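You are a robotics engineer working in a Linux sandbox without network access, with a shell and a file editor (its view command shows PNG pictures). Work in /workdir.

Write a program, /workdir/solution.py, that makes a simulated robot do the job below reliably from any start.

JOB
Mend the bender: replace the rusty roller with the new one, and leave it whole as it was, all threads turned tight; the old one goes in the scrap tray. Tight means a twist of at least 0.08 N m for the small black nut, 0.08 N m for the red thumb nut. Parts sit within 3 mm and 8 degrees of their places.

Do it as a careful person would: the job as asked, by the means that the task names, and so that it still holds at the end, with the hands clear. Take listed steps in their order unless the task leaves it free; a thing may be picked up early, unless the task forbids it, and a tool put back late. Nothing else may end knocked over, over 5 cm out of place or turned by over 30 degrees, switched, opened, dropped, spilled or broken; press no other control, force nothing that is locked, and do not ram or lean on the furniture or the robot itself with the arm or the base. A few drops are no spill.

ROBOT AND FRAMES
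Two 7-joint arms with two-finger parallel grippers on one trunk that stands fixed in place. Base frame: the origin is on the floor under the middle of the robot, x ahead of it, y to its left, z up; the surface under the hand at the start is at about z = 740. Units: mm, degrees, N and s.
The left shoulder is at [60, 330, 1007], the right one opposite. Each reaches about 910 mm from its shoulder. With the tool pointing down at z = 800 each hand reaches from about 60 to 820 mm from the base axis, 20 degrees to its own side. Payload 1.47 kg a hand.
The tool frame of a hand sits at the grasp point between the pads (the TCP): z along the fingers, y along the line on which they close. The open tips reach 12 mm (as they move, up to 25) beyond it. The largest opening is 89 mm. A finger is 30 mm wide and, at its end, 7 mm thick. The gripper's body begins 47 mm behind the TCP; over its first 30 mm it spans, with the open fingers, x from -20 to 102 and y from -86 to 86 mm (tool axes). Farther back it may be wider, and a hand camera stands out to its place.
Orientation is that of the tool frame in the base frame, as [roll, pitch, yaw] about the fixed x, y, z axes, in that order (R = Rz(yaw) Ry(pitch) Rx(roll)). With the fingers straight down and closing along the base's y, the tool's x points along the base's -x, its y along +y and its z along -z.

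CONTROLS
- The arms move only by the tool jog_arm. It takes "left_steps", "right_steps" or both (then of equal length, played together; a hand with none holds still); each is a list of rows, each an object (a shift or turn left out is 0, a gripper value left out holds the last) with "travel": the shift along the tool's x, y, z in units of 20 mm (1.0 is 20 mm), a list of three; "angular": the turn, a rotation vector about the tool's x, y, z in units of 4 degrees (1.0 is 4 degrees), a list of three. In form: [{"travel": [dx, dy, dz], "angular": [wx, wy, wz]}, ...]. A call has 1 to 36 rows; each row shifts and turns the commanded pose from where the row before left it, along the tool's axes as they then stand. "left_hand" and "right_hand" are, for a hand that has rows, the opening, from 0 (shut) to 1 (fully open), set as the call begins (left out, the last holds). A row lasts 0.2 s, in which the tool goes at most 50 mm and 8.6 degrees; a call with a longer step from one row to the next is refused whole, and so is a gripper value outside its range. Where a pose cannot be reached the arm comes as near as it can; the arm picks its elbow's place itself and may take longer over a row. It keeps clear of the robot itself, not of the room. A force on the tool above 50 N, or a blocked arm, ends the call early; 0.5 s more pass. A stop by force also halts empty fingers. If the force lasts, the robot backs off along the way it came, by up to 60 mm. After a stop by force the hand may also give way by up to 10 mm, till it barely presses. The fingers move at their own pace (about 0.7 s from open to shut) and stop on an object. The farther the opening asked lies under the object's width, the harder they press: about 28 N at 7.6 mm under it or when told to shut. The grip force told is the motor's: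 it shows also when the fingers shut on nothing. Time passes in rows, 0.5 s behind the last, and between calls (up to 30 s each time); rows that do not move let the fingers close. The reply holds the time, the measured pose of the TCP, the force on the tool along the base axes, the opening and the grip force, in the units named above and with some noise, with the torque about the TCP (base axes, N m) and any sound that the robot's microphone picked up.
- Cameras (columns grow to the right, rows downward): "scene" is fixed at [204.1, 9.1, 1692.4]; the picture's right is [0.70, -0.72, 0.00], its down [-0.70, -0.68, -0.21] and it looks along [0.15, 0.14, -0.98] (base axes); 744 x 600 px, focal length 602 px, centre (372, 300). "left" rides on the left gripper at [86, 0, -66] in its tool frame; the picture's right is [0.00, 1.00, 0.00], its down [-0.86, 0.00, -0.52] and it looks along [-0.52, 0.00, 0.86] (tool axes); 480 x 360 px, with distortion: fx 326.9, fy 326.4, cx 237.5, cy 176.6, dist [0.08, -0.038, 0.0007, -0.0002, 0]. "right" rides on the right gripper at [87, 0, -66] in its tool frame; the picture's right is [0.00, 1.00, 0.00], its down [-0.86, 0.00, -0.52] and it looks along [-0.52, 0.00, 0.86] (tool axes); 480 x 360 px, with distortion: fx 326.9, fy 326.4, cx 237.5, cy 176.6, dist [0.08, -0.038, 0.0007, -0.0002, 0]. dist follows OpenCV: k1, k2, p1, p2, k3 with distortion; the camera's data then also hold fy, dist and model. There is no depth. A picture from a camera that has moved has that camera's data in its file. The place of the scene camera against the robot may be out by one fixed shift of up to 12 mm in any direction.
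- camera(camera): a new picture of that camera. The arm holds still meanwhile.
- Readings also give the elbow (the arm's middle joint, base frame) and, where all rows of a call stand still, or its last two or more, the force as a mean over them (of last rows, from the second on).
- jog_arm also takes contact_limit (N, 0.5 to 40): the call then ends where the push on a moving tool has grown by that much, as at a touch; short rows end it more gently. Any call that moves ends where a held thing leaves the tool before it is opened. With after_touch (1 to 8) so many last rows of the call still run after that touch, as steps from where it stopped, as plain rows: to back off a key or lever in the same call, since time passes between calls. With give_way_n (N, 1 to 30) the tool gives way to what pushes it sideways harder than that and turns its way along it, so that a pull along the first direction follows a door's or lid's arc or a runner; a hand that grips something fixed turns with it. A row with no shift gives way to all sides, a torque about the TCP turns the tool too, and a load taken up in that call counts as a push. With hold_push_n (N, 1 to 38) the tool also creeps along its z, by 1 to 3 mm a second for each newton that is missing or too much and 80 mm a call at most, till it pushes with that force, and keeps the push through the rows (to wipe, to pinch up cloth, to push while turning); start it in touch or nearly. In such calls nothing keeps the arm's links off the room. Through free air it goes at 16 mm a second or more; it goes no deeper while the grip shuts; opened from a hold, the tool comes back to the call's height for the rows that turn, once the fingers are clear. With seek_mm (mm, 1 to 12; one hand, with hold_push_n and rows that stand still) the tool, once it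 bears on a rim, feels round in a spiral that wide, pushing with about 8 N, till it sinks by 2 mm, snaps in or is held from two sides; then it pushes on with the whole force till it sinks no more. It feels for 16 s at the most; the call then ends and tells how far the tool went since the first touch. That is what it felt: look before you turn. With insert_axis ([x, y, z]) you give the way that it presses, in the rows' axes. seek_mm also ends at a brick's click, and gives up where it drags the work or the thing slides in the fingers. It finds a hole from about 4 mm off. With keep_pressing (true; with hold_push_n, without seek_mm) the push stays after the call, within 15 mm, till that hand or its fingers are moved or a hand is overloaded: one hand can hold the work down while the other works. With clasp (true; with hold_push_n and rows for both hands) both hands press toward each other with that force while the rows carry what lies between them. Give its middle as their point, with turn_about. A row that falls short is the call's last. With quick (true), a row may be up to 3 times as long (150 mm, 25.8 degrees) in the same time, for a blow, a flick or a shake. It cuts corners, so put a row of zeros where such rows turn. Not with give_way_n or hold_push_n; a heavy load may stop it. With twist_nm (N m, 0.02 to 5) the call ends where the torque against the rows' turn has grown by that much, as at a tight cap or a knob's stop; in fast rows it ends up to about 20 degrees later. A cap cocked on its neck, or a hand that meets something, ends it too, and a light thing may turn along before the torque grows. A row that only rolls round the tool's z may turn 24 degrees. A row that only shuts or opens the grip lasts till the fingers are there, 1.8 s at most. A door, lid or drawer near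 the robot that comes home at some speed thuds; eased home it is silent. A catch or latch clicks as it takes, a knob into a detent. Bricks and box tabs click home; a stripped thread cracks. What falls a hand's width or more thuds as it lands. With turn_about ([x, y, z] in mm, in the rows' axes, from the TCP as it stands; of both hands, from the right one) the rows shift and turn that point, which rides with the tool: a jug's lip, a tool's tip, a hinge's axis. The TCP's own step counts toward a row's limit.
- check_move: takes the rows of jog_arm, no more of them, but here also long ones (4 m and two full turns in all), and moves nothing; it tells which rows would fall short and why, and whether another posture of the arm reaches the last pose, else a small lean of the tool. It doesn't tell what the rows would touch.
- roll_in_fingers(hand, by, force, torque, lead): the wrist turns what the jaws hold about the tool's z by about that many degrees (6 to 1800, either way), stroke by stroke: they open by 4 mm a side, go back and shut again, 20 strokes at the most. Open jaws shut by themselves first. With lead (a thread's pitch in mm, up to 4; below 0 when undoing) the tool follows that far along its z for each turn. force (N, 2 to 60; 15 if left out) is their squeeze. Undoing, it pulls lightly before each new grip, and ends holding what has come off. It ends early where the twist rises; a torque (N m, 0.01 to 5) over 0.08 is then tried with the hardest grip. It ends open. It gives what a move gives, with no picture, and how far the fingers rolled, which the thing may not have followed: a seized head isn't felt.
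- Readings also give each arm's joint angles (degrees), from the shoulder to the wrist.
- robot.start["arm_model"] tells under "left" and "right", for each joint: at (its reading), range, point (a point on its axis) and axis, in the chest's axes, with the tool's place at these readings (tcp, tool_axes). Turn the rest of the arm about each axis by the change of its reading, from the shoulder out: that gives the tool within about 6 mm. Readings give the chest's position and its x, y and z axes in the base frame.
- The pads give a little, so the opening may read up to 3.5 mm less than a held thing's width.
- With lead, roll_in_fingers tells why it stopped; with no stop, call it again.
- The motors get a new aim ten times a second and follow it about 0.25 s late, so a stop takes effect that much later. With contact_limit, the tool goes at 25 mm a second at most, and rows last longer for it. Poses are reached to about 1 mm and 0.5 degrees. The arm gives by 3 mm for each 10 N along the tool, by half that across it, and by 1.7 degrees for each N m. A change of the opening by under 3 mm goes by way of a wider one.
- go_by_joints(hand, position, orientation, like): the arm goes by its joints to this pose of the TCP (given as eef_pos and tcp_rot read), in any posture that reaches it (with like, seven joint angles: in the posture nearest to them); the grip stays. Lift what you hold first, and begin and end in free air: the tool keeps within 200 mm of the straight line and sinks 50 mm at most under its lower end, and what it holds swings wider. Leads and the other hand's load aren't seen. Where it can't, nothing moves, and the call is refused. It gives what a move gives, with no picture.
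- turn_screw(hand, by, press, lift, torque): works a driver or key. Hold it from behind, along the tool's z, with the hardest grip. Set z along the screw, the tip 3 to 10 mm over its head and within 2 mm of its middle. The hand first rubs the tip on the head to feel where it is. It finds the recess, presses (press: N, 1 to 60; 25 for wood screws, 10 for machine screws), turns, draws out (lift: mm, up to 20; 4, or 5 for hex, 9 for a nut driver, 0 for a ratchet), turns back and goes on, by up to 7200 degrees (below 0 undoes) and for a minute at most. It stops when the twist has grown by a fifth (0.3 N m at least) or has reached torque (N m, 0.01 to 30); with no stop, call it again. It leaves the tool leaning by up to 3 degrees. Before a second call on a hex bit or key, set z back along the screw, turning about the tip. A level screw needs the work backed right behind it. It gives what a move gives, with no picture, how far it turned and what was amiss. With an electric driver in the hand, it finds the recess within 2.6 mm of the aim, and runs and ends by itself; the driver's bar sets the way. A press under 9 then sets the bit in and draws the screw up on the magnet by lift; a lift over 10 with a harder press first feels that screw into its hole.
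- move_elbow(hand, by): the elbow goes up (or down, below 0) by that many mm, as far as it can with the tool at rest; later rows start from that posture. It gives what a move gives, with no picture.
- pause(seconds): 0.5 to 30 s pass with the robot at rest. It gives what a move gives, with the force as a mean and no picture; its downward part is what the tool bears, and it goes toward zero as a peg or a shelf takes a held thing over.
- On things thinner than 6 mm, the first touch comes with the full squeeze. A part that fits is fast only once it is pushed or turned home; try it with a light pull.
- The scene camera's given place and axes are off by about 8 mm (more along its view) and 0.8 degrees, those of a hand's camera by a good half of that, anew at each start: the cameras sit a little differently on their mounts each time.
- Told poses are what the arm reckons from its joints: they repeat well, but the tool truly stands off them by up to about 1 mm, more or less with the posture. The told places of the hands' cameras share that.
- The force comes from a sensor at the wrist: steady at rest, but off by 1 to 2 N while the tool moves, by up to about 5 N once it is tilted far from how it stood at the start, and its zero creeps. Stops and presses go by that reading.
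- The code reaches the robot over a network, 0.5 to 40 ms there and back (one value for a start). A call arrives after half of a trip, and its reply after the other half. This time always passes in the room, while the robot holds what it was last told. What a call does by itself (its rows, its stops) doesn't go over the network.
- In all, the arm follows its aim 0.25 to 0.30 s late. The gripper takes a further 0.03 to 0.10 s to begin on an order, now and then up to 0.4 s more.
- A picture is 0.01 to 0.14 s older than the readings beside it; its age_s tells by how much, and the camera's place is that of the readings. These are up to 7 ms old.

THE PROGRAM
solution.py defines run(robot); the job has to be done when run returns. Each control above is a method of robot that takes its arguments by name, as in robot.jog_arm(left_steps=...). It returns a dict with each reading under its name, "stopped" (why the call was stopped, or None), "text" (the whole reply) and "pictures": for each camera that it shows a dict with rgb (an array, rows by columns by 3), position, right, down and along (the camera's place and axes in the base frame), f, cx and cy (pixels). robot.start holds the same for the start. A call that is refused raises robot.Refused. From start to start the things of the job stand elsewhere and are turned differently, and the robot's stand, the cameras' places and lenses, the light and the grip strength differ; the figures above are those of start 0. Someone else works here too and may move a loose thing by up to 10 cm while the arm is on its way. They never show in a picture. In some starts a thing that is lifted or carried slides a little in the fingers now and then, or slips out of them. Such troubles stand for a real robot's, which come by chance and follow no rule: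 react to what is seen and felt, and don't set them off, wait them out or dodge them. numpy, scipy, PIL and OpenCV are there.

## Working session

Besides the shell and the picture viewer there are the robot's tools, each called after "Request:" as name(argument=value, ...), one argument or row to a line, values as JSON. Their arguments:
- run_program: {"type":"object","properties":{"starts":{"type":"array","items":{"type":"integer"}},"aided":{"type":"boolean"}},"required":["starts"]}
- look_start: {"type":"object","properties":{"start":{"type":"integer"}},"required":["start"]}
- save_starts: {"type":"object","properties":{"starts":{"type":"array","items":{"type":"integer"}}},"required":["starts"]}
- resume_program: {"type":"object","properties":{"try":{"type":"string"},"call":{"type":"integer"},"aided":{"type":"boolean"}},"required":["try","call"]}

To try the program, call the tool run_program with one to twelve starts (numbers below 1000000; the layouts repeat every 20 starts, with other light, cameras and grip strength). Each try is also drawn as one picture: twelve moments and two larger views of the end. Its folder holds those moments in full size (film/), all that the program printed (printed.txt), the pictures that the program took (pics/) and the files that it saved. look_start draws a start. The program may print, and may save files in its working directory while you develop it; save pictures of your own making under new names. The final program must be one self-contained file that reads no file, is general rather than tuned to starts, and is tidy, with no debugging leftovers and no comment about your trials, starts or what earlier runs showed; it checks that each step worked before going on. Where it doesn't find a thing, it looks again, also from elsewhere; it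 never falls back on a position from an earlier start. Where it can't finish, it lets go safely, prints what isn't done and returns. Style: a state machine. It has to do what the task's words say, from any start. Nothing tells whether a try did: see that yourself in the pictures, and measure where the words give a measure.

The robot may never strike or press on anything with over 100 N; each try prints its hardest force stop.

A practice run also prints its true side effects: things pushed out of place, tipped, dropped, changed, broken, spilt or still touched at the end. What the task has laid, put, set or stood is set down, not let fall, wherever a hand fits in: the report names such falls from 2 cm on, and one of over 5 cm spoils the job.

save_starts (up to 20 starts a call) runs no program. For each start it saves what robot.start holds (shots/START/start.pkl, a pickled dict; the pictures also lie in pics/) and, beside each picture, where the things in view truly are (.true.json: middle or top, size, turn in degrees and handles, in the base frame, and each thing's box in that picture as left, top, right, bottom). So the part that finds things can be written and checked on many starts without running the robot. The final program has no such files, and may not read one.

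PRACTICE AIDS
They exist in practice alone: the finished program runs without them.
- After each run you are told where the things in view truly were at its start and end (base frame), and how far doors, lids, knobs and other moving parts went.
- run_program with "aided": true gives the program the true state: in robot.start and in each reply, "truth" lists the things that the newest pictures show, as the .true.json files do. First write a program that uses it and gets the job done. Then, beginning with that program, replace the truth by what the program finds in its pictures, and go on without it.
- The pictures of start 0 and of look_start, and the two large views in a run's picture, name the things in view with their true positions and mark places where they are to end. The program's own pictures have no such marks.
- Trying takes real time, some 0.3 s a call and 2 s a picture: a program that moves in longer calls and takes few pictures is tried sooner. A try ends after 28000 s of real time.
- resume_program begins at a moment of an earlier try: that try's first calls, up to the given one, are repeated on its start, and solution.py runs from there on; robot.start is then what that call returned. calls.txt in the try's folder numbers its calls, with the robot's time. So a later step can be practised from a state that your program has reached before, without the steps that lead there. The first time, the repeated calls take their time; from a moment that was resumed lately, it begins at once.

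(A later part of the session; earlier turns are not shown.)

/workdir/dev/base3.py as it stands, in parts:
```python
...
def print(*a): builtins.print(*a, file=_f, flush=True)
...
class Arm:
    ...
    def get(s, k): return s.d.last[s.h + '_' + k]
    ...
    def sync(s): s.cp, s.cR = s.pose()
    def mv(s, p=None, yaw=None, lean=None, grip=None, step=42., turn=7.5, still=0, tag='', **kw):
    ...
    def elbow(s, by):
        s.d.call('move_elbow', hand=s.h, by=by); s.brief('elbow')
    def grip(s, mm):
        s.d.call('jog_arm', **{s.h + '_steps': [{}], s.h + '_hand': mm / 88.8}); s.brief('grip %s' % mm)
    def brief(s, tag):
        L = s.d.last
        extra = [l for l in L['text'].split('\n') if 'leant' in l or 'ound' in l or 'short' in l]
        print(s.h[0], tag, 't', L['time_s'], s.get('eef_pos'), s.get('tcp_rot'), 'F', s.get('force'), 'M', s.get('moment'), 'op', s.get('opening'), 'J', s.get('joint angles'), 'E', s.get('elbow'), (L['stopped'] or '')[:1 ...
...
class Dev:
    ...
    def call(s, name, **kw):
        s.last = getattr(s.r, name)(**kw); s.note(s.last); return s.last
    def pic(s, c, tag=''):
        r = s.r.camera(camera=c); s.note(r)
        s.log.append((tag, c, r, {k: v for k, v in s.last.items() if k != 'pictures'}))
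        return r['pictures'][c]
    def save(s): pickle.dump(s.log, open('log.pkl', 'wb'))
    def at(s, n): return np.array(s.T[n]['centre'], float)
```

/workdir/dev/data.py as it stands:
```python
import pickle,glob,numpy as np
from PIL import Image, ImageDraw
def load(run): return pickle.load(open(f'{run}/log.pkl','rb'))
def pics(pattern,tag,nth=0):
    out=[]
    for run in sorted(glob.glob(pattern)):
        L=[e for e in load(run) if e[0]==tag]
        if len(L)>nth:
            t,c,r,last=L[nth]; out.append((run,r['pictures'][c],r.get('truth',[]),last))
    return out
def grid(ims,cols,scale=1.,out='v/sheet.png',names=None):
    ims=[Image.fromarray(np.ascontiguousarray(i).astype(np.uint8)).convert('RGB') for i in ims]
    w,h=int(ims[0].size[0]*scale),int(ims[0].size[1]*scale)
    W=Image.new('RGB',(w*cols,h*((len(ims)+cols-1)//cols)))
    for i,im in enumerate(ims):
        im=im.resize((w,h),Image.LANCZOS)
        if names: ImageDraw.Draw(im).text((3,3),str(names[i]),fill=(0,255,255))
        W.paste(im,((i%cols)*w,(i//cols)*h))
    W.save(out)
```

View /workdir/v/sheet.png

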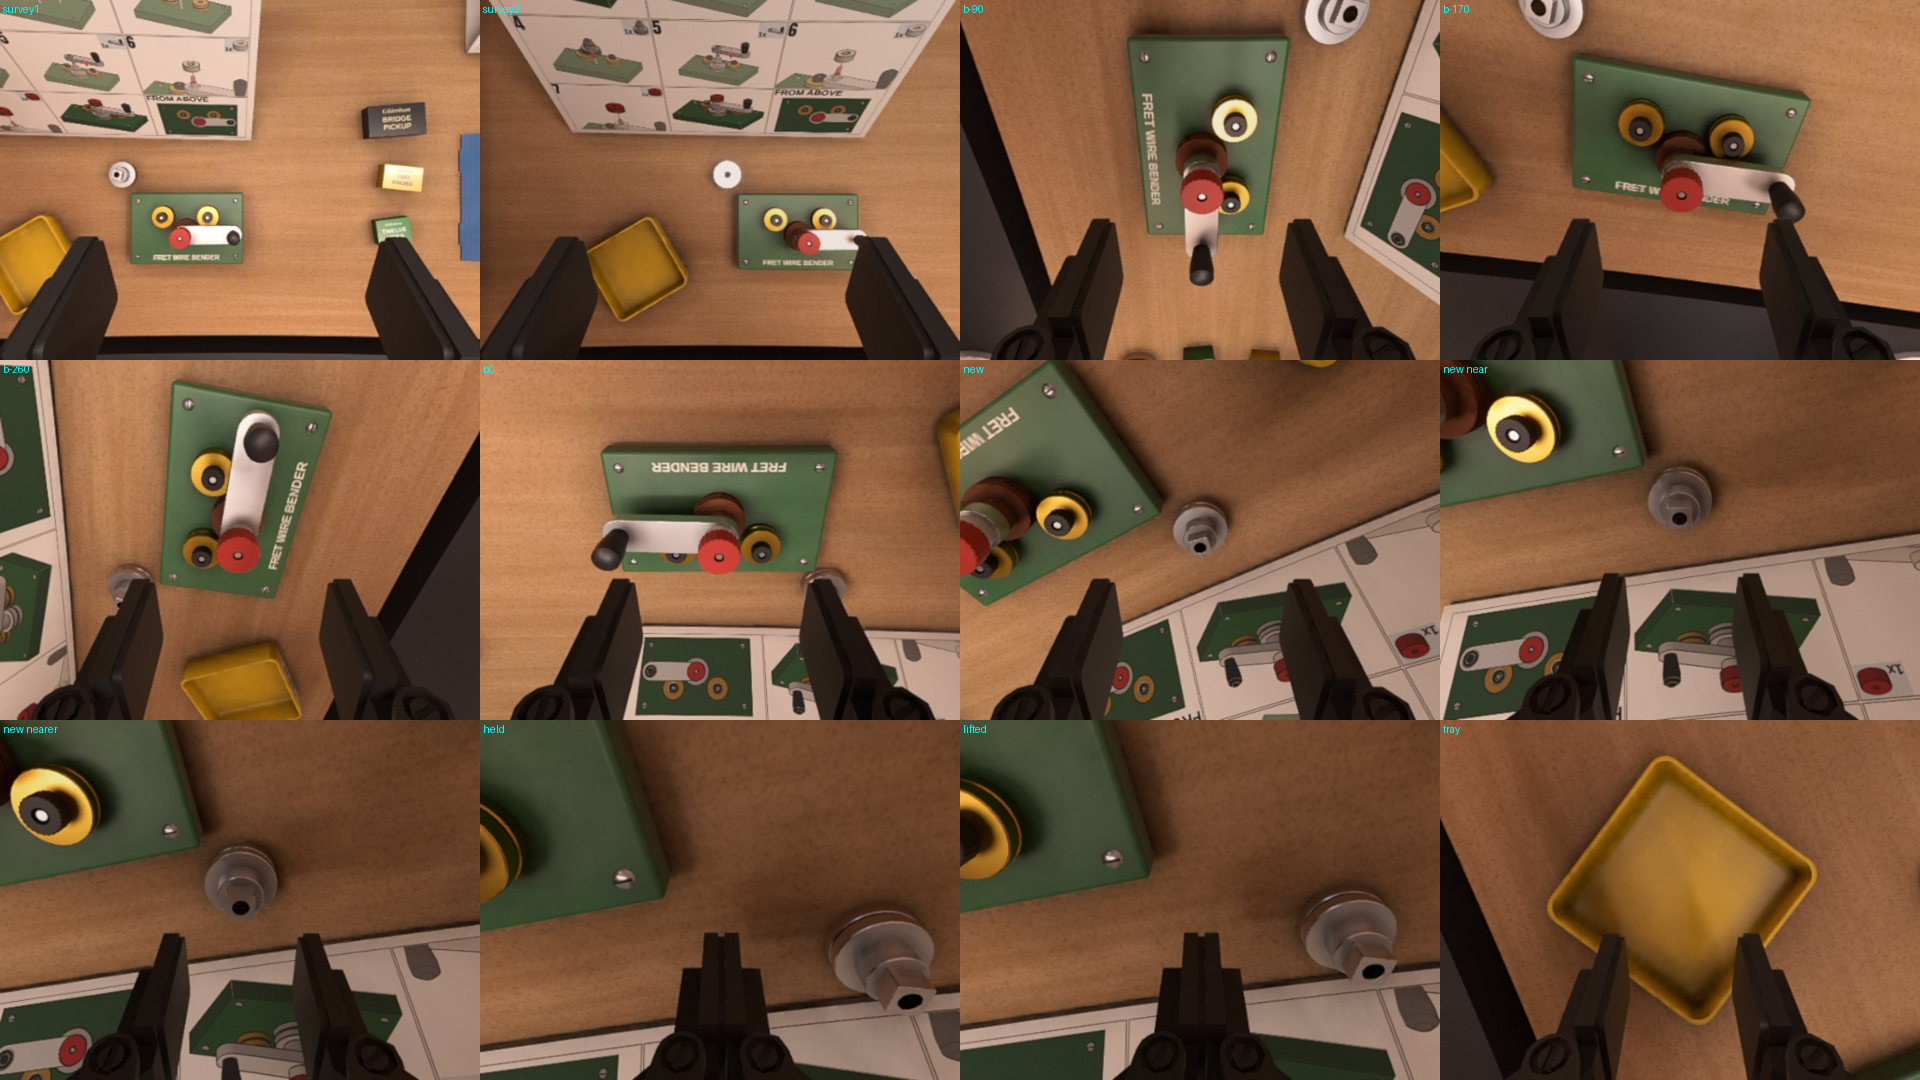

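```bash
cd /workdir && cat > dev/s1.py <<'E'
import sys; sys.path.insert(0,'dev')
from data import *
L=[e for e in load('runs/006_start0') if e[1]=='right']
print([(i,e[0],e[3]['right_eef_pos']) for i,e in enumerate(L)])
M=[e for e in load('runs/010_start0') if e[1]=='right']
print([(i,e[0],e[3]['right_eef_pos'][2]) for i,e in enumerate(M)])
sel=L[:12]+[M[i] for i in (0,1,len(M)//2,len(M)-1)]
grid([e[2]['pictures']['right']['rgb'] for e in sel],4,names=[e[0]+str(e[3]['right_eef_pos']) for e in sel])
E
python3 dev/s1.py
```

```text
[(0, 'nut held', [403.2, 68.6, 869.7]), (1, 'put', [499.8, -29.8, 767.3]), (2, 'put', [500.2, -30.2, 801.4]), (3, 'post', [419.5, 70.2, 859.0]), (4, 'post side', [384.4, 69.7, 871.1]), (5, 'at spacer', [402.9, 70.6, 823.5]), (6, 'spacer gripped', [402.9, 70.6, 823.5]), (7, 'spacer lifted', [402.4, 69.7, 861.0]), (8, 'put', [500.8, 19.7, 766.4]), (9, 'put', [499.4, 19.5, 801.3]), (10, 'crank', [402.9, 53.1, 850.4]), (11, 'crank top', [442.6, 61.1, 848.4]), (12, 'at crank', [402.5, 45.1, 810.7]), (13, 'crank gripped', [402.4, 45.1, 810.7]), (14, 'crank lifted', [402.9, 45.1, 859.8]), (15, 'put', [310.4, 0.1, 769.0]), (16, 'put', [309.3, -0.1, 799.8]), (17, 'crank top', [350.4, 0.1, 798.4]), (18, 'roller', [418.7, 69.7, 849.6]), (19, 'roller side', [384.4, 70.1, 851.0]), (20, 'roller top', [442.2, 70.4, 839.0]), (21, 'at roller', [402.3, 69.7, 811.6]), (22, 'roller gripped', [402.4, 69.7, 811.7]), (23, 'roller lifted', [402.7, 70.0, 880.6]), (24, 'put', [470.7, -119.9, 791.8]), (25, 'put', [468.5, -120.4, 826.7]), (26, 'post', [413.0, 70.1, 852.6]), (27, 'post side', [383.4, 70.4, 850.1]), (28, 'post top', [442.3, 71.0, 839.3])]
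[(0, 'crank', 860.8), (1, 'crank new', 811.8), (2, 'crank new', 811.9), (3, 'crank new', 811.7), (4, 'crank new', 811.9), (5, 'crank new', 812.5), (6, 'crank new', 821.5), (7, 'crank new', 821.7), (8, 'crank new', 812.6), (9, 'crank new', 820.8), (10, 'crank new', 811.7), (11, 'crank new', 810.8), (12, 'spacer', 860.9), (13, 'crank spacer', 823.7), (14, 'crank spacer', 833.2), (15, 'crank spacer', 832.8), (16, 'crank spacer', 823.3), (17, 'crank spacer', 824.0), (18, 'crank spacer', 823.3), (19, 'red', 859.3), (20, 'red', 843.6), (21, 'red', 844.0), (22, 'red', 845.0), (23, 'red', 843.5), (24, 'red', 844.4), (25, 'red', 845.0), (26, 'red', 843.7)]
```

View /workdir/v/sheet.png

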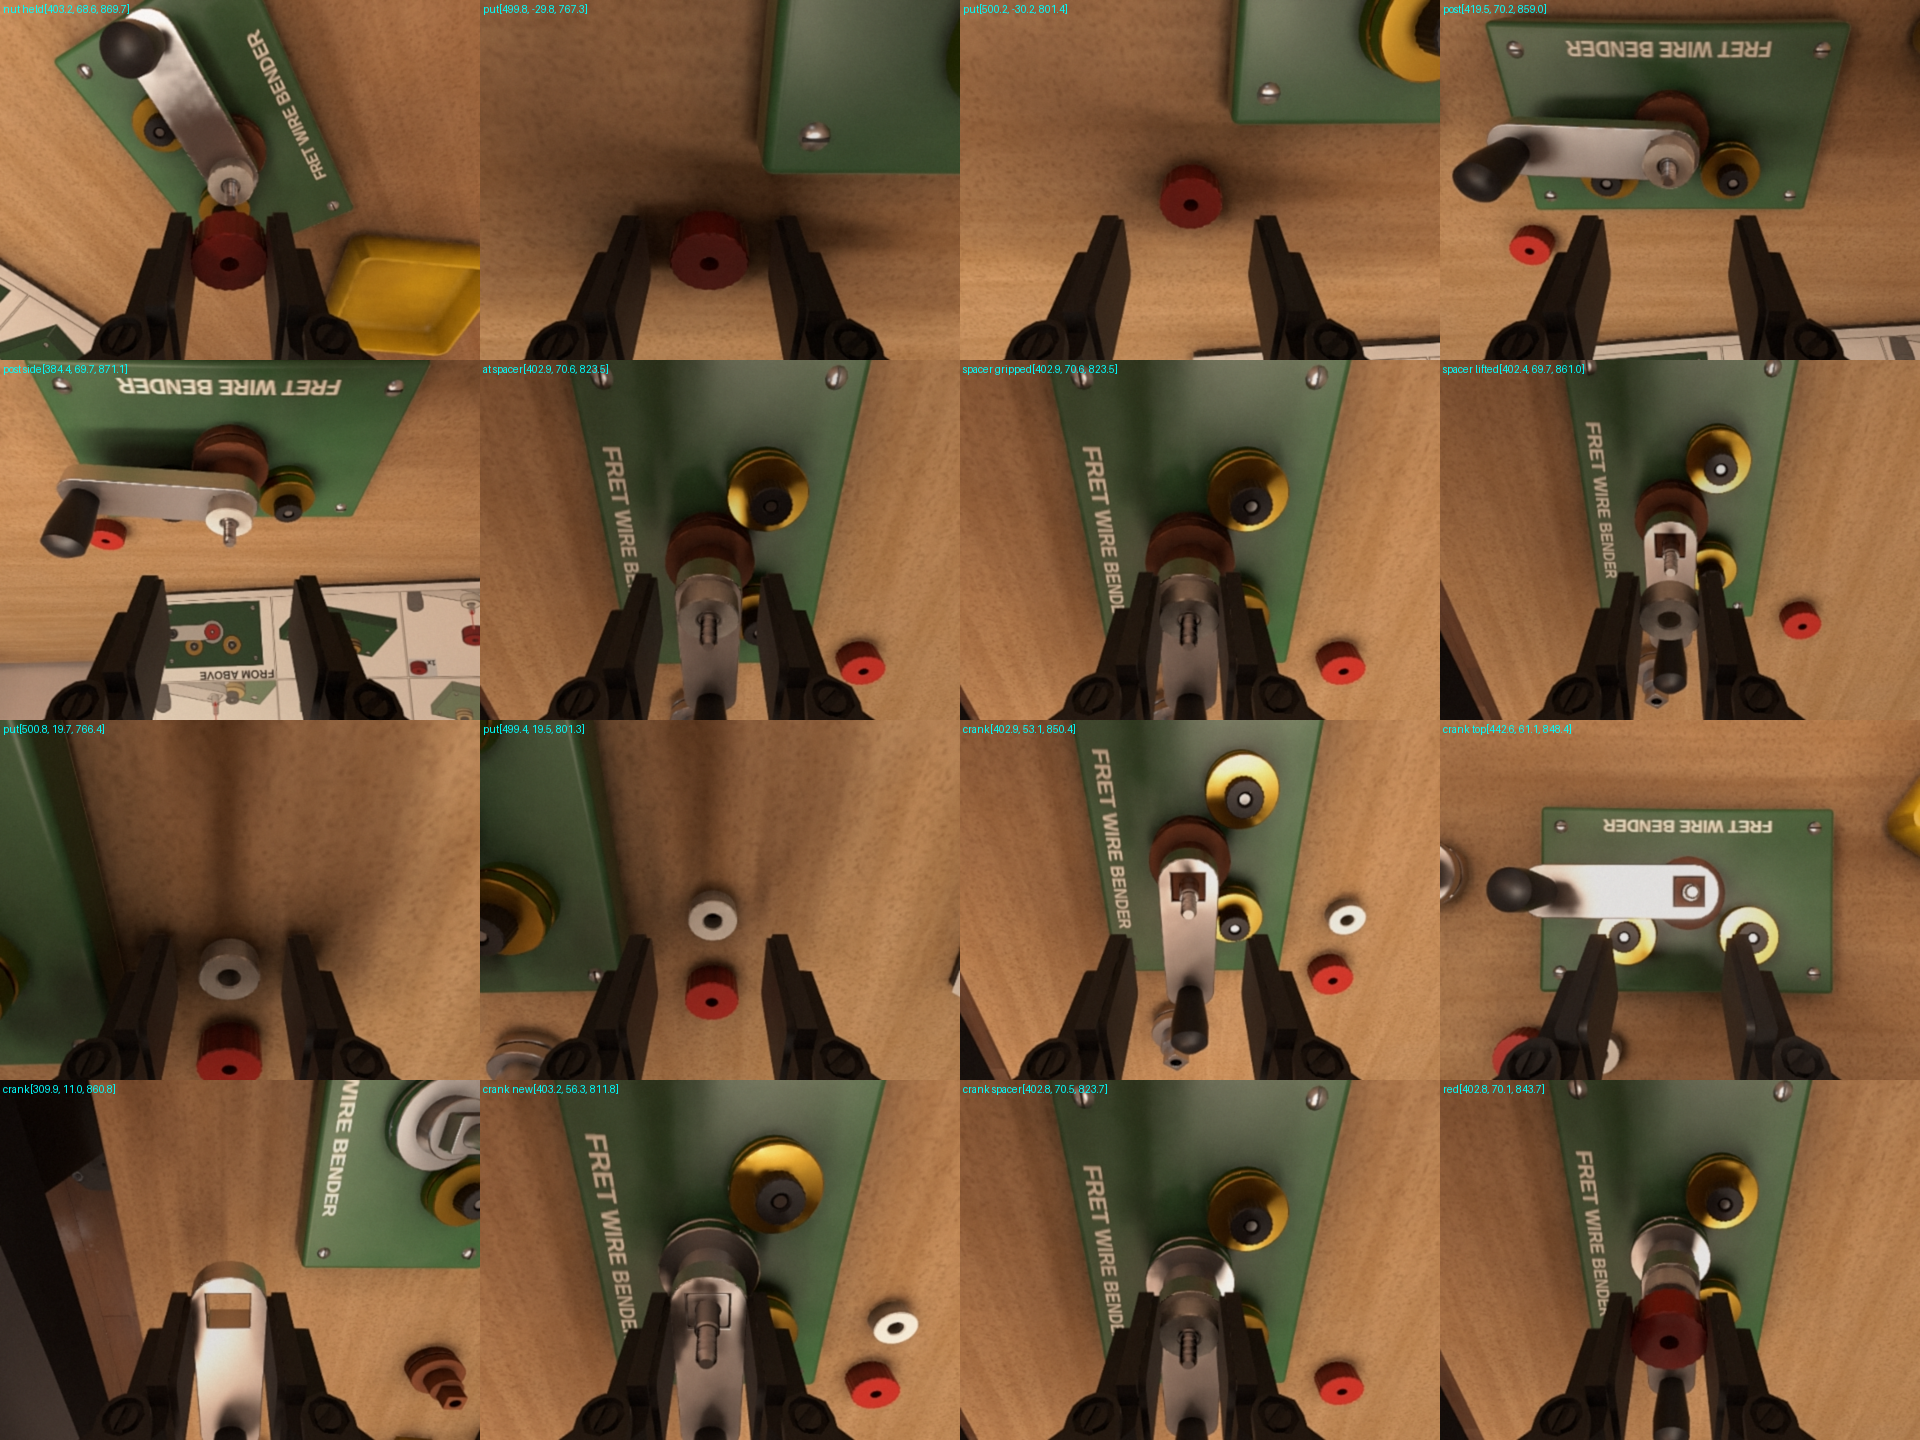

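```bash
cd /workdir && for r in 011 012; do echo == $r; cut -c1-260 runs/${r}_start0/printed.txt | grep -v '^pic' | head -48; done; echo; grep -n -A12 'grip 0' runs/014_start3/out.txt | cut -c1-250 | head -40
```

```text
== 011
mv  [403.   69.2 850. ] t 715.4 [403.2, 69.3, 850.6] [-179.6, -0.2, 89.8] F [-0.3, 0.4, -0.2] M [-0.06, -0.06, 0.01] op 26.6 27.5 
mv give [403.   69.2 835. ] t 720.4 [402.6, 68.8, 839.3] [-180.0, -0.1, 89.9] F [-0.1, 0.3, 0.0] M [-0.01, -0.02, 0.02] op 26.6 28.2 stopped in row 22 (right hand): the force on the tool changed by as much as was asked; the commanded pose now 
[('red thumb nut', [403.0, 70.0, 819.0], -90.0, 0, [813.0, 826.0])]
hold t 722.0 [402.6, 68.8, 839.3] [179.9, -0.1, 89.9] F [-2.2, -2.4, 6.3] M [-0.04, 0.03, 0.01] op 26.6 28.5 
[('red thumb nut', [403.0, 70.0, 819.0], -90.0, 0, [813.0, 826.0])]
turn t 723.4 [402.1, 69.0, 839.2] [180.0, -0.1, 41.7] F [-1.2, -0.6, 2.4] M [-0.02, -0.02, 0.03] op 26.6 27.5 
[('red thumb nut', [403.0, 70.0, 819.0], -138.0, 0, [812.0, 825.0])]
turn t 724.8 [402.0, 69.8, 839.0] [-180.0, -0.1, -5.9] F [-2.5, -0.3, 4.3] M [-0.05, -0.02, 0.03] op 26.6 27.8 
[('red thumb nut', [403.0, 70.0, 819.0], 174.0, 0, [812.0, 825.0])]
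turn t 726.2 [402.3, 70.2, 838.8] [180.0, 0.0, -54.0] F [-2.8, -0.3, 5.0] M [0.0, 0.02, 0.03] op 26.6 28.2 
[('red thumb nut', [403.0, 70.0, 819.0], 126.0, 0, [812.0, 825.0])]
turn t 727.7 [402.9, 70.0, 838.5] [180.0, 0.2, -102.3] F [-0.8, 2.2, 3.6] M [-0.06, 0.0, 0.02] op 26.6 28.0 
[('red thumb nut', [403.0, 70.0, 819.0], 78.0, 0, [812.0, 825.0])]
mv pull [402.9  70.  843.5] t 729.3 [402.9, 70.0, 838.6] [179.9, 0.1, -102.2] F [-0.1, 1.0, 0.6] M [0.05, 0.01, -0.01] op 26.6 27.7 stopped in row 5 (right hand): the force on the tool changed by as much as was asked; the commanded pose now l
[('red thumb nut', [403.0, 70.0, 819.0], 78.0, 0, [812.0, 825.0])]
== 012
roll 42 t 789.1 [402.9, 69.4, 837.0] [179.6, -0.6, -112.2] F [-0.2, 0.0, -0.3] M [0.0, -0.03, 0.01] op 41.1 0.0 J [52.6, 20.4, -3.5, 113.1, 1.9, 47.3, 160.2] stop None []
fingers rolled: 910.0
strokes: 6
[('new roller', [403.0, 70.0, 778.0], -179.0, 0, [760.0, 796.0]), ('crank', [404.0, 35.0, 805.0], -89.0, 4, [781.0, 829.0]), ('white spacer', [403.0, 70.0, 802.0], 53.0, 4, [796.0, 808.0]), ('red thumb nut', [403.0, 70.0, 816.0], -112.0, 0, [810.0, 823.0])]
roll 43 t 850.4 [402.9, 69.8, 834.1] [179.6, -0.1, -112.8] F [-0.3, 0.2, 0.1] M [-0.03, -0.05, 0.01] op 41.1 0.0 J [53.0, 20.4, -4.0, 113.6, 2.4, 46.3, 160.3] stop None []
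fingers rolled: 900.0
strokes: 6
[('new roller', [403.0, 70.0, 778.0], -180.0, 0, [760.0, 796.0]), ('crank', [404.0, 35.0, 805.0], -90.0, 4, [781.0, 829.0]), ('white spacer', [403.0, 70.0, 802.0], -92.0, 2, [797.0, 807.0]), ('red thumb nut', [403.0, 70.0, 814.0], 68.0, 0, [807.0, 820.0])]
roll 29 t 874.1 [403.2, 69.5, 834.1] [179.9, 0.5, -28.0] F [-0.2, 0.1, -0.3] M [-0.01, -0.04, 0.01] op 41.1 0.0 J [40.9, 20.6, 8.9, 113.6, -3.7, 46.3, 79.7] stop the twist at the wrist rose to the torque asked for []
fingers rolled: 133.0
strokes: 3
stopped: the twist at the wrist rose to the torque asked for
[('new roller', [403.0, 70.0, 778.0], -180.0, 0, [760.0, 796.0]), ('crank', [404.0, 35.0, 805.0], -89.0, 3, [783.0, 828.0]), ('white spacer', [403.0, 70.0, 802.0], 154.0, 1, [797.0, 807.0]), ('red thumb nut', [403.0, 70.0, 813.0], -88.0, 0, [807.0, 820.0])]
mv  [403.2  69.5 834.1] t 876.3 [403.0, 69.5, 834.0] [-180.0, 0.3, 120.6] F [-0.1, 0.1, -0.2] M [-0.01, -0.02, 0.01] op 41.1 0.1 
grip 0 t 877.3 [403.5, 68.9, 834.2] [-179.7, 0.1, 120.3] F [-0.2, -2.1, 0.3] M [-0.06, 0.09, -0.01] op 27.4 28.3 J [19.3, 23.8, 32.4, 113.1, -16.9, 48.0, -59.2] stop None []
twist t 878.7 [403.3, 68.8, 834.2] [179.9, -0.1, 118.4] F [-0.2, -0.7, 0.1] M [-0.05, 0.01, 0.12] op 27.4 28.0 
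[('crank', [403.0, 35.0, 806.0], -90.0, 2, [783.0, 828.0]), ('red thumb nut', [403.0, 70.0, 813.0], -89.0, 0, [807.0, 820.0])]
twist t 880.1 [403.3, 68.8, 834.2] [179.8, 0.0, 116.5] F [-0.2, -0.3, 0.0] M [-0.01, -0.03, 0.11] op 27.4 27.8 
twist t 881.5 [403.2, 69.0, 834.2] [179.8, 0.0, 114.8] F [-0.2, -0.1, 0.0] M [-0.03, -0.08, 0.38] op 27.4 27.5 
twist t 882.9 [403.2, 69.0, 834.1] [-180.0, 0.2, 112.7] F [-0.2, -0.2, 0.3] M [-0.06, 0.01, 0.29] op 27.8 27.9 
[('crank', [403.0, 35.0, 806.0], -90.0, 2, [783.0, 828.0]), ('red thumb nut', [403.0, 70.0, 813.0], -92.0, 0, [807.0, 820.0])]
twist t 884.3 [403.0, 69.3, 834.1] [179.9, 0.2, 110.6] F [-0.3, -0.1, -0.3] M [0.0, -0.1, 0.3] op 27.8 27.3 
twist t 885.6 [402.7, 69.4, 834.1] [179.7, 0.1, 108.5] F [-0.6, -0.6, -0.1] M [0.02, -0.16, 0.24] op 27.8 27.9 
twist t 887.0 [402.7, 69.6, 834.1] [-180.0, -0.1, 106.5] F [-1.9, 1.3, 0.1] M [0.12, 0.0, 0.12] op 28.1 27.8 
[('crank', [403.0, 35.0, 806.0], -90.0, 2, [783.0, 828.0]), ('red thumb nut', [403.0, 70.0, 813.0], -92.0, 0, [807.0, 820.0])]
twist t 888.4 [402.9, 69.1, 834.1] [180.0, -0.2, 104.6] F [-2.2, 1.2, 0.1] M [0.05, 0.04, 0.21] op 28.1 28.0 
twist t 889.8 [403.1, 68.8, 834.1] [-179.8, -0.1, 102.3] F [-0.5, -0.7, 0.1] M [-0.03, 0.08, 0.18] op 28.1 27.9 
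twist t 891.2 [403.0, 69.3, 834.0] [-180.0, 0.4, 100.6] F [-2.3, -1.6, 0.6] M [-0.04, -0.06, 0.16] op 28.1 28.1 
[('crank', [403.0, 35.0, 806.0], -90.0, 2, [783.0, 828.0]), ('red thumb nut', [403.0, 70.0, 813.0], -92.0, 0, [807.0, 820.0])]
twist t 892.6 [402.6, 69.4, 834.2] [-179.8, 0.2, 98.4] F [-0.1, 0.0, 0.0] M [-0.02, 0.05, 0.15] op 28.1 28.1 
twist t 894.0 [402.6, 69.5, 834.1] [-180.0, 0.1, 96.4] F [-0.6, -0.1, 0.0] M [0.04, -0.13, 0.12] op 27.8 28.1 
twist t 895.4 [402.6, 69.4, 834.1] [-180.0, 0.1, 94.2] F [-0.1, 0.2, -0.1] M [-0.01, 0.04, 0.1] op 27.8 27.9 
[('crank', [403.0, 35.0, 806.0], -90.0, 2, [783.0, 828.0]), ('red thumb nut', [403.0, 70.0, 813.0], -92.0, 0, [807.0, 820.0])]
twist t 896.8 [402.6, 69.5, 834.1] [-179.8, 0.1, 92.4] F [-0.1, 0.2, -0.2] M [-0.04, 0.0, 0.03] op 27.4 27.9 
twist t 898.1 [402.6, 69.7, 834.0] [-179.9, -0.1, 90.3] F [-0.2, -0.1, -0.1] M [0.04, -0.05, 0.13] op 27.4 28.1 
twist t 899.5 [402.5, 69.8, 834.0] [-180.0, -0.1, 88.6] F [-0.3, 0.3, -0.1] M [-0.02, -0.07, 0.18] op 26.6 28.0 
[('crank', [403.0, 35.0, 806.0], -90.0, 2, [783.0, 828.0]), ('red thumb nut', [403.0, 70.0, 813.0], -92.0, 0, [807.0, 820.0])]
twist t 900.9 [402.5, 69.4, 834.0] [180.0, -0.1, 86.8] F [-2.4, 1.0, -0.3] M [0.02, -0.01, 0.28] op 27.4 27.5 
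twist t 902.3 [402.5, 69.1, 834.0] [-179.9, -0.1, 84.9] F [-0.8, -1.2, 0.2] M [0.0, 0.05, 0.36] op 27.4 27.8 
twist t 903.7 [402.6, 69.6, 834.0] [-179.8, 0.0, 82.9] F [-2.4, -1.7, 0.5] M [-0.05, -0.06, 0.34] op 27.8 27.7 
[('crank', [403.0, 35.0, 806.0], -90.0, 2, [783.0, 828.0]), ('red thumb nut', [403.0, 70.0, 813.0], -92.0, 0, [807.0, 820.0])]
twist t 905.1 [402.6, 69.8, 834.0] [-179.9, 0.0, 80.7] F [-0.2, 0.5, 0.0] M [0.01, 0.0, 0.32] op 27.8 28.1 
twist t 906.5 [402.5, 69.3, 833.9] [-179.8, -0.1, 78.6] F [-2.8, 0.7, -0.1] M [0.01, -0.01, 0.28] op 27.8 28.0 
twist t 907.8 [402.6, 69.7, 833.9] [-179.9, 0.2, 76.7] F [-3.2, -0.7, 0.6] M [-0.04, -0.11, 0.23] op 28.1 27.8 
[('crank', [403.0, 35.0, 806.0], -90.0, 2, [783.0, 828.0]), ('red thumb nut', [403.0, 70.0, 813.0], -92.0, 0, [807.0, 820.0])]
twist t 909.2 [402.5, 69.5, 833.9] [-179.9, 0.3, 74.7] F [-1.2, -0.6, -0.1] M [0.01, 0.04, 0.23] op 28.1 28.2 
twist t 911.4 [402.5, 69.7, 833.8] [179.9, 0.1, 72.3] F [0.0, 0.9, -0.1] M [-0.03, -0.15, 0.12] op 28.1 27.8 
twist t 912.8 [402.4, 69.4, 833.8] [179.9, 0.2, 70.6] F [-1.7, 2.0, -2.6] M [0.02, -0.03, 0.16] op 28.1 27.8 

21:r grip 0 t 44.9 [254.7, -101.9, 791.8] [-179.9, 0.1, 142.9] F [-0.5, 0.2, 0.3] M [-0.05, -0.02, -0.01] op 14.1 J [-60.4, 38.2, 101.2, 158.6, -56.7, 46.7, -52.9] E [189.9, -455.0, 1244.1]  
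22-   TRUTH new roller [255.0, -103.0, 772.0] 53.0 0 [754.0, 790.0]
23-r mv  [ 255. -102.  805.] -37 0 t 45.7 [254.6, -102.2, 805.4] [-179.9, 0.0, 142.9] F [0.2, 0.5, -1.3] M [-0.06, 0.06, 0.0] op 14.1 J [-63.2, 40.6, 105.4, 158.5, -54.9, 50.0, -53.7] E [186.1, -468.0, 1239.0]  
24-   TRUTH new roller [255.0, -103.0, 866.0] 53.0 0 [848.0, 885.0]
25-r mv  [ 255. -102.  900.] -37 0 t 46.8 [255.0, -102.4, 900.1] [-179.9, 0.1, 143.0] F [0.4, 0.3, -1.6] M [-0.05, 0.05, 0.0] op 14.1 J [-70.6, 51.2, 125.0, 152.6, -43.0, 69.5, -57.4] E [170.1, -513.1, 1213.9]  
26-   TRUTH new roller [353.0, -30.0, 866.0] 0.0 0 [848.0, 884.0]
27-r mv  [353. -30. 900.] -90 0 t 49.1 [353.1, -29.9, 899.9] [-179.7, 0.0, 89.9] F [0.2, 0.3, -1.9] M [-0.05, 0.03, 0.0] op 14.1 J [-53.5, 22.0, 102.8, 132.5, -25.9, 55.7, -24.3] E [159.9, -378.9, 1283.0]  
28-   TRUTH new roller [279.0, -81.0, 758.0] 40.0 0 [740.0, 776.0]
29-r mv  [ 255. -102.  900.] -37 0 t 51.3 [255.0, -102.5, 900.2] [179.8, -0.1, 143.1] F [0.1, 0.3, 0.0] M [-0.04, 0.01, -0.01] op 0.0 J [-70.6, 51.7, 124.8, 152.7, -43.3, 69.6, -57.4] E [170.9, -514.9, 1211.9]  
30-r mv  [353. -30. 900.] -90 0 t 52.0 [255.4, -103.0, 900.0] [179.8, -0.3, 143.0] F [0.1, 0.6, 0.3] M [-0.09, 0.0, 0.01] op 0.0 J [-70.7, 52.0, 124.6, 152.7, -43.5, 69.7, -57.4] E [171.1, -516.0, 1211.0] stopped in row 1 (right hand): the held thing
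31-wall 1798049677.29276 43.32199430465698
```

```bash
cd /workdir && grep -l check_move runs/*/solution.py; for r in runs/013_start0 runs/005_start0 runs/004_start0; do echo == $r; sed -n '/^def run/,$p' $r/solution.py | head -50; done; python3 - <<'E'
import pickle
s=pickle.load(open('shots/0/start.pkl','rb'))
print(s.keys()); print(s['arm_model']['right'])
E
```

```text
== runs/013_start0
def run(robot):
    d = Dev(robot); L, R = d.L, d.R
    t0 = time.time(); print('wall', t0)
    try:
        p = L.cp.copy()
        L.mv([p[0], p[1], p[2] + 60], lean=-15)
        L.mv([500, p[1], 1280], lean=-45)
        L.mv([520, min(max(p[1], 250), 330), 1450], lean=-80)
        R.mv([R.cp[0], R.cp[1], 1130])
        R.mv([400, -60, 1150], -180, 31, still=2)
        d.pic('right', 'survey1'); d.pic('scene', 'scene')
        R.mv([400, 130, 1120], -180, 31, still=2)
        d.pic('right', 'survey2')
        post = d.at('red thumb nut'); c = [post[0], post[1], 790]
        R.mv([post[0] - 30, post[1] - 40, 1050], -90, 0, grip=60)
        R.view(c, 230, -90, 0, 'b-90')
        R.view(c, 230, -170, 0, 'b-170')
        R.view(c, 230, -260, 0, 'b-260')
        R.view(c, 230, -90, 0, 'b-90')
        R.view(c, 230, 0, 0, 'b0')
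        n = d.at('new roller')
        R.view([n[0], n[1], 760], 230, -30, 0, 'new')
        n = d.at('new roller'); yaw = (d.T['new roller']['yaw'] + 90) % 90 - 90
        R.mv([n[0], n[1], 870], yaw, grip=40, still=2); d.pic('right', 'new near')
        n = d.at('new roller'); yaw = (d.T['new roller']['yaw'] + 90) % 90 - 90
        R.mv([n[0], n[1], 840], yaw, still=2); d.pic('right', 'new nearer')
        n = d.at('new roller'); yaw = (d.T['new roller']['yaw'] + 90) % 90 - 90
        R.mv([n[0], n[1], 840], yaw)
        R.mv([n[0], n[1], 792], step=12, contact_limit=6)
        R.grip(0); d.pic('right', 'held')
        R.mv([n[0], n[1], 805]); d.pic('right', 'lifted')
        R.mv([n[0], n[1], 900]); d.pic('right', 'up')
        for k in range(3):
            R.mv([post[0], post[1] - 150, 900], -90); d.pic('right', 'carry')
            R.mv([n[0], n[1], 900], yaw); d.pic('right', 'carry')
        R.mv([n[0], n[1], 805]); R.mv([n[0], n[1], 785], step=3, contact_limit=3); d.pic('right', 'down')
        R.grip(40); R.mv([n[0], n[1], 930]); d.pic('right', 'left')
        t = d.at('scrap tray'); a = math.degrees(math.atan2(t[1] + 330, t[0] - 60))
        R.mv([post[0] - 20, post[1], 950], a - 180, 31)
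        R.view([t[0], t[1], 744], 260, a - 180, 31, 'tray')
        t = d.at('scrap tray')
        R.view([t[0], t[1], 744], 200, a - 180, 31, 'tray')
        d.pic('scene', 'scene')
    finally:
        d.save(); print('wall', time.time(), time.time() - t0)
== runs/005_start0
def run(robot):
    d = Dev(robot)
    h = 'right'
    def tr():
        r = robot.camera(camera=h)
        print([(t['name'], t['centre'], t['yaw'], t['tilt'], t['foot_top_z']) for t in r['truth'] if t['name'] in ('red thumb nut', 'white spacer', 'crank', 'rusty roller')])
    for i in range(4):
        d.call('roll_in_fingers', hand=h, by=-1080, lead=-1.0)
        d.show(h, 'roll')
        print(d.dt, d.last['text'].split('chest axes')[1])
        tr()
        if d.last[h + '_finger_force'] > 3:
            break
== runs/004_start0
def run(robot):
    d = Dev(robot)
    h = 'right'
    D = down(0)
    d.go(h, [500, -100, 800], D)
    for i in range(3):
        d.call('pause', seconds=0.5); d.show(h, 'pause')
    d.fine(h, [500, -100, 800], D)
    for op in (88.8, 60, 40, 30, 20, 10, 0):
        d.grip(h, op)
        d.go(h, [500, -100, 772], D)
        d.pic(h, 'op %s' % op)
        d.go(h, [500, -100, 745], D, step=1, contact_limit=2)
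        d.call('pause', seconds=0.5); d.show(h, 'pause')
        d.go(h, [500, -100, 780], D)
    print(d.last['text'])
    d.grip(h, 45)
    d.go(h, [500, -100, 880], D)
    d.go(h, [403, 70, 880], D)
    d.fine(h, [403, 70, 860], D)
    d.pic(h, 'over nut')
    d.fine(h, [403, 70, 833], D)
    d.pic(h, 'at nut')
    d.grip(h, 22)
    d.pic(h, 'at nut')
    d.call('roll_in_fingers', hand=h, by=-360, lead=-1.0)
    print(d.dt, d.last['text'])
    print([t for t in d.last['truth'] if 'red' in t['name']])
    d.pic(h, 'at nut')
    print([t for t in d.log[-1][2]['truth'] if 'red' in t['name']])
dict_keys(['stopped', 'text', 'time_s', 'left_eef_pos', 'left_tcp_rot', 'left_force', 'left_moment', 'left_opening', 'left_finger_force', 'left_joint angles', 'left_elbow', 'right_eef_pos', 'right_tcp_rot', 'right_force', 'right_moment', 'right_opening', 'right_finger_force', 'right_joint angles', 'right_elbow', 'chest position', 'chest axes', 'pictures', 'arm_model'])
{'at': [45.89, -8.09, -16.53, 115.31, -2.4, 72.53, -149.76], 'range': [[-175.0, 175.0], [-116.0, 118.0], [-175.0, 175.0], [-3.0, 181.0], [-175.0, 175.0], [-95.0, 178.0], [-175.0, 175.0]], 'point': [[60.0, -330.0, 0.0], [60.0, -330.0, 0.0], [31.3, -359.6, 290.1], [76.7, -334.2, 297.2], [380.7, -160.8, 267.8], [380.7, -160.8, 267.8], [446.2, -122.6, 170.7]], 'axis': [[0.0, 0.0, 1.0], [-0.718, 0.696, 0.0], [-0.0979, -0.101, 0.9901], [-0.4923, 0.8695, 0.04], [0.8238, 0.4802, -0.3013], [-0.5036, 0.8639, 0.0001], [-0.001, -0.0005, -1.0]], 'slides': [False, False, False, False, False, False, False], 'tcp': [446.1, -122.6, 20.9], 'tool_axes': [[-1.0, 0.0001, 0.001], [0.0001, 1.0, -0.0005], [-0.001, -0.0005, -1.0]]}
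```

```bash
cd /workdir && cat > dev/e12.py <<'E'
def forward(model, chest, q):
    R, t = np.eye(3), np.array(chest, float)
    for a, p, d in zip(model['axis'], model['point'], np.subtract(q, model['at'])):
        S = Rot.from_rotvec(np.multiply(a, d), degrees=True).as_matrix()
        t = t + R @ (p - S @ p); R = R @ S
    return R @ model['tcp'] + t, R @ np.array(model['tool_axes']).T
def run(robot):
    d = Dev(robot); L, R = d.L, d.R
    m = robot.start['arm_model']['left']; ch = robot.start['chest position']
    L.brief('start')
    if L.get('elbow')[2] < 1240: L.elbow(300)
    q0 = np.array(L.get('joint angles'))
    q = np.array([q0[0], 0, 12 - q0[0], 70, 0, 35, q0[6]])
    def go(qq):
        p, Q = forward(m, ch, qq)
        try:
            d.call('go_by_joints', hand='left', position=p.tolist(), orientation=Rot.from_matrix(Q).as_euler('xyz', degrees=True).tolist(), like=qq.tolist())
            L.brief('joints %s' % qq.round()); print(d.last['text'].split('chest axes')[1][50:]); return True
        except robot.Refused as e:
            print('refused', e); return False
    if not go(q):
        go((q + q0) / 2); go(q)
    R.mv([R.cp[0], R.cp[1], 1130])
    R.mv([400, -60, 1150], -180, 31, still=2)
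    d.pic('right', 'survey1')
    for rows in ([{'travel': [0, 0, 1]}], [{'travel': [25, 0, 0]}], [{'angular': [0, 0, 40]}], [{'angular': [0, 0, -20]}] * 3):
        r = robot.check_move(right_steps=rows); print('CHECK', rows, {k: v for k, v in r.items()})
    post = d.at('red thumb nut')
    R.mv([post[0], post[1], 950], -90, 0, grip=0)
    R.mv([post[0], post[1], 855], still=2)
    R.mv([post[0], post[1], 835], step=1.5, contact_limit=2)
    d.call('pause', seconds=0.5); R.brief('pause'); print(d.last['right_mean force'])
    R.mv([post[0], post[1], 880])
    g = post + [22.95, 32.95, 0]
    R.mv([g[0], g[1], 880], -35, grip=25)
    R.mv([g[0], g[1], 802], step=5, contact_limit=5)
    R.grip(0); d.pic('right', 'black')
    d.call('jog_arm', right_steps=[{'angular': [0, 0, 0.25]}] * 20, twist_nm=0.12); R.brief('twist'); print(d.last['text'].split('chest axes')[1][50:])
    d.call('pause', seconds=0.5); R.brief('pause')
    for i in range(3):
        if abs(R.get('moment')[2]) > 0.14: break
        d.call('jog_arm', right_steps=[{'angular': [0, 0, 0.15]}, {}]); R.brief('step')
    d.pic('right', 'black')
    print([(t['centre'], t['yaw']) for t in d.log[-1][2]['truth'] if 'black' in t['name']])
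    R.sync(); R.grip(25); R.mv([g[0], g[1], 900])
    d.save()
E
cat dev/base3.py dev/e12.py > solution.py
```

```text
(no output)
```

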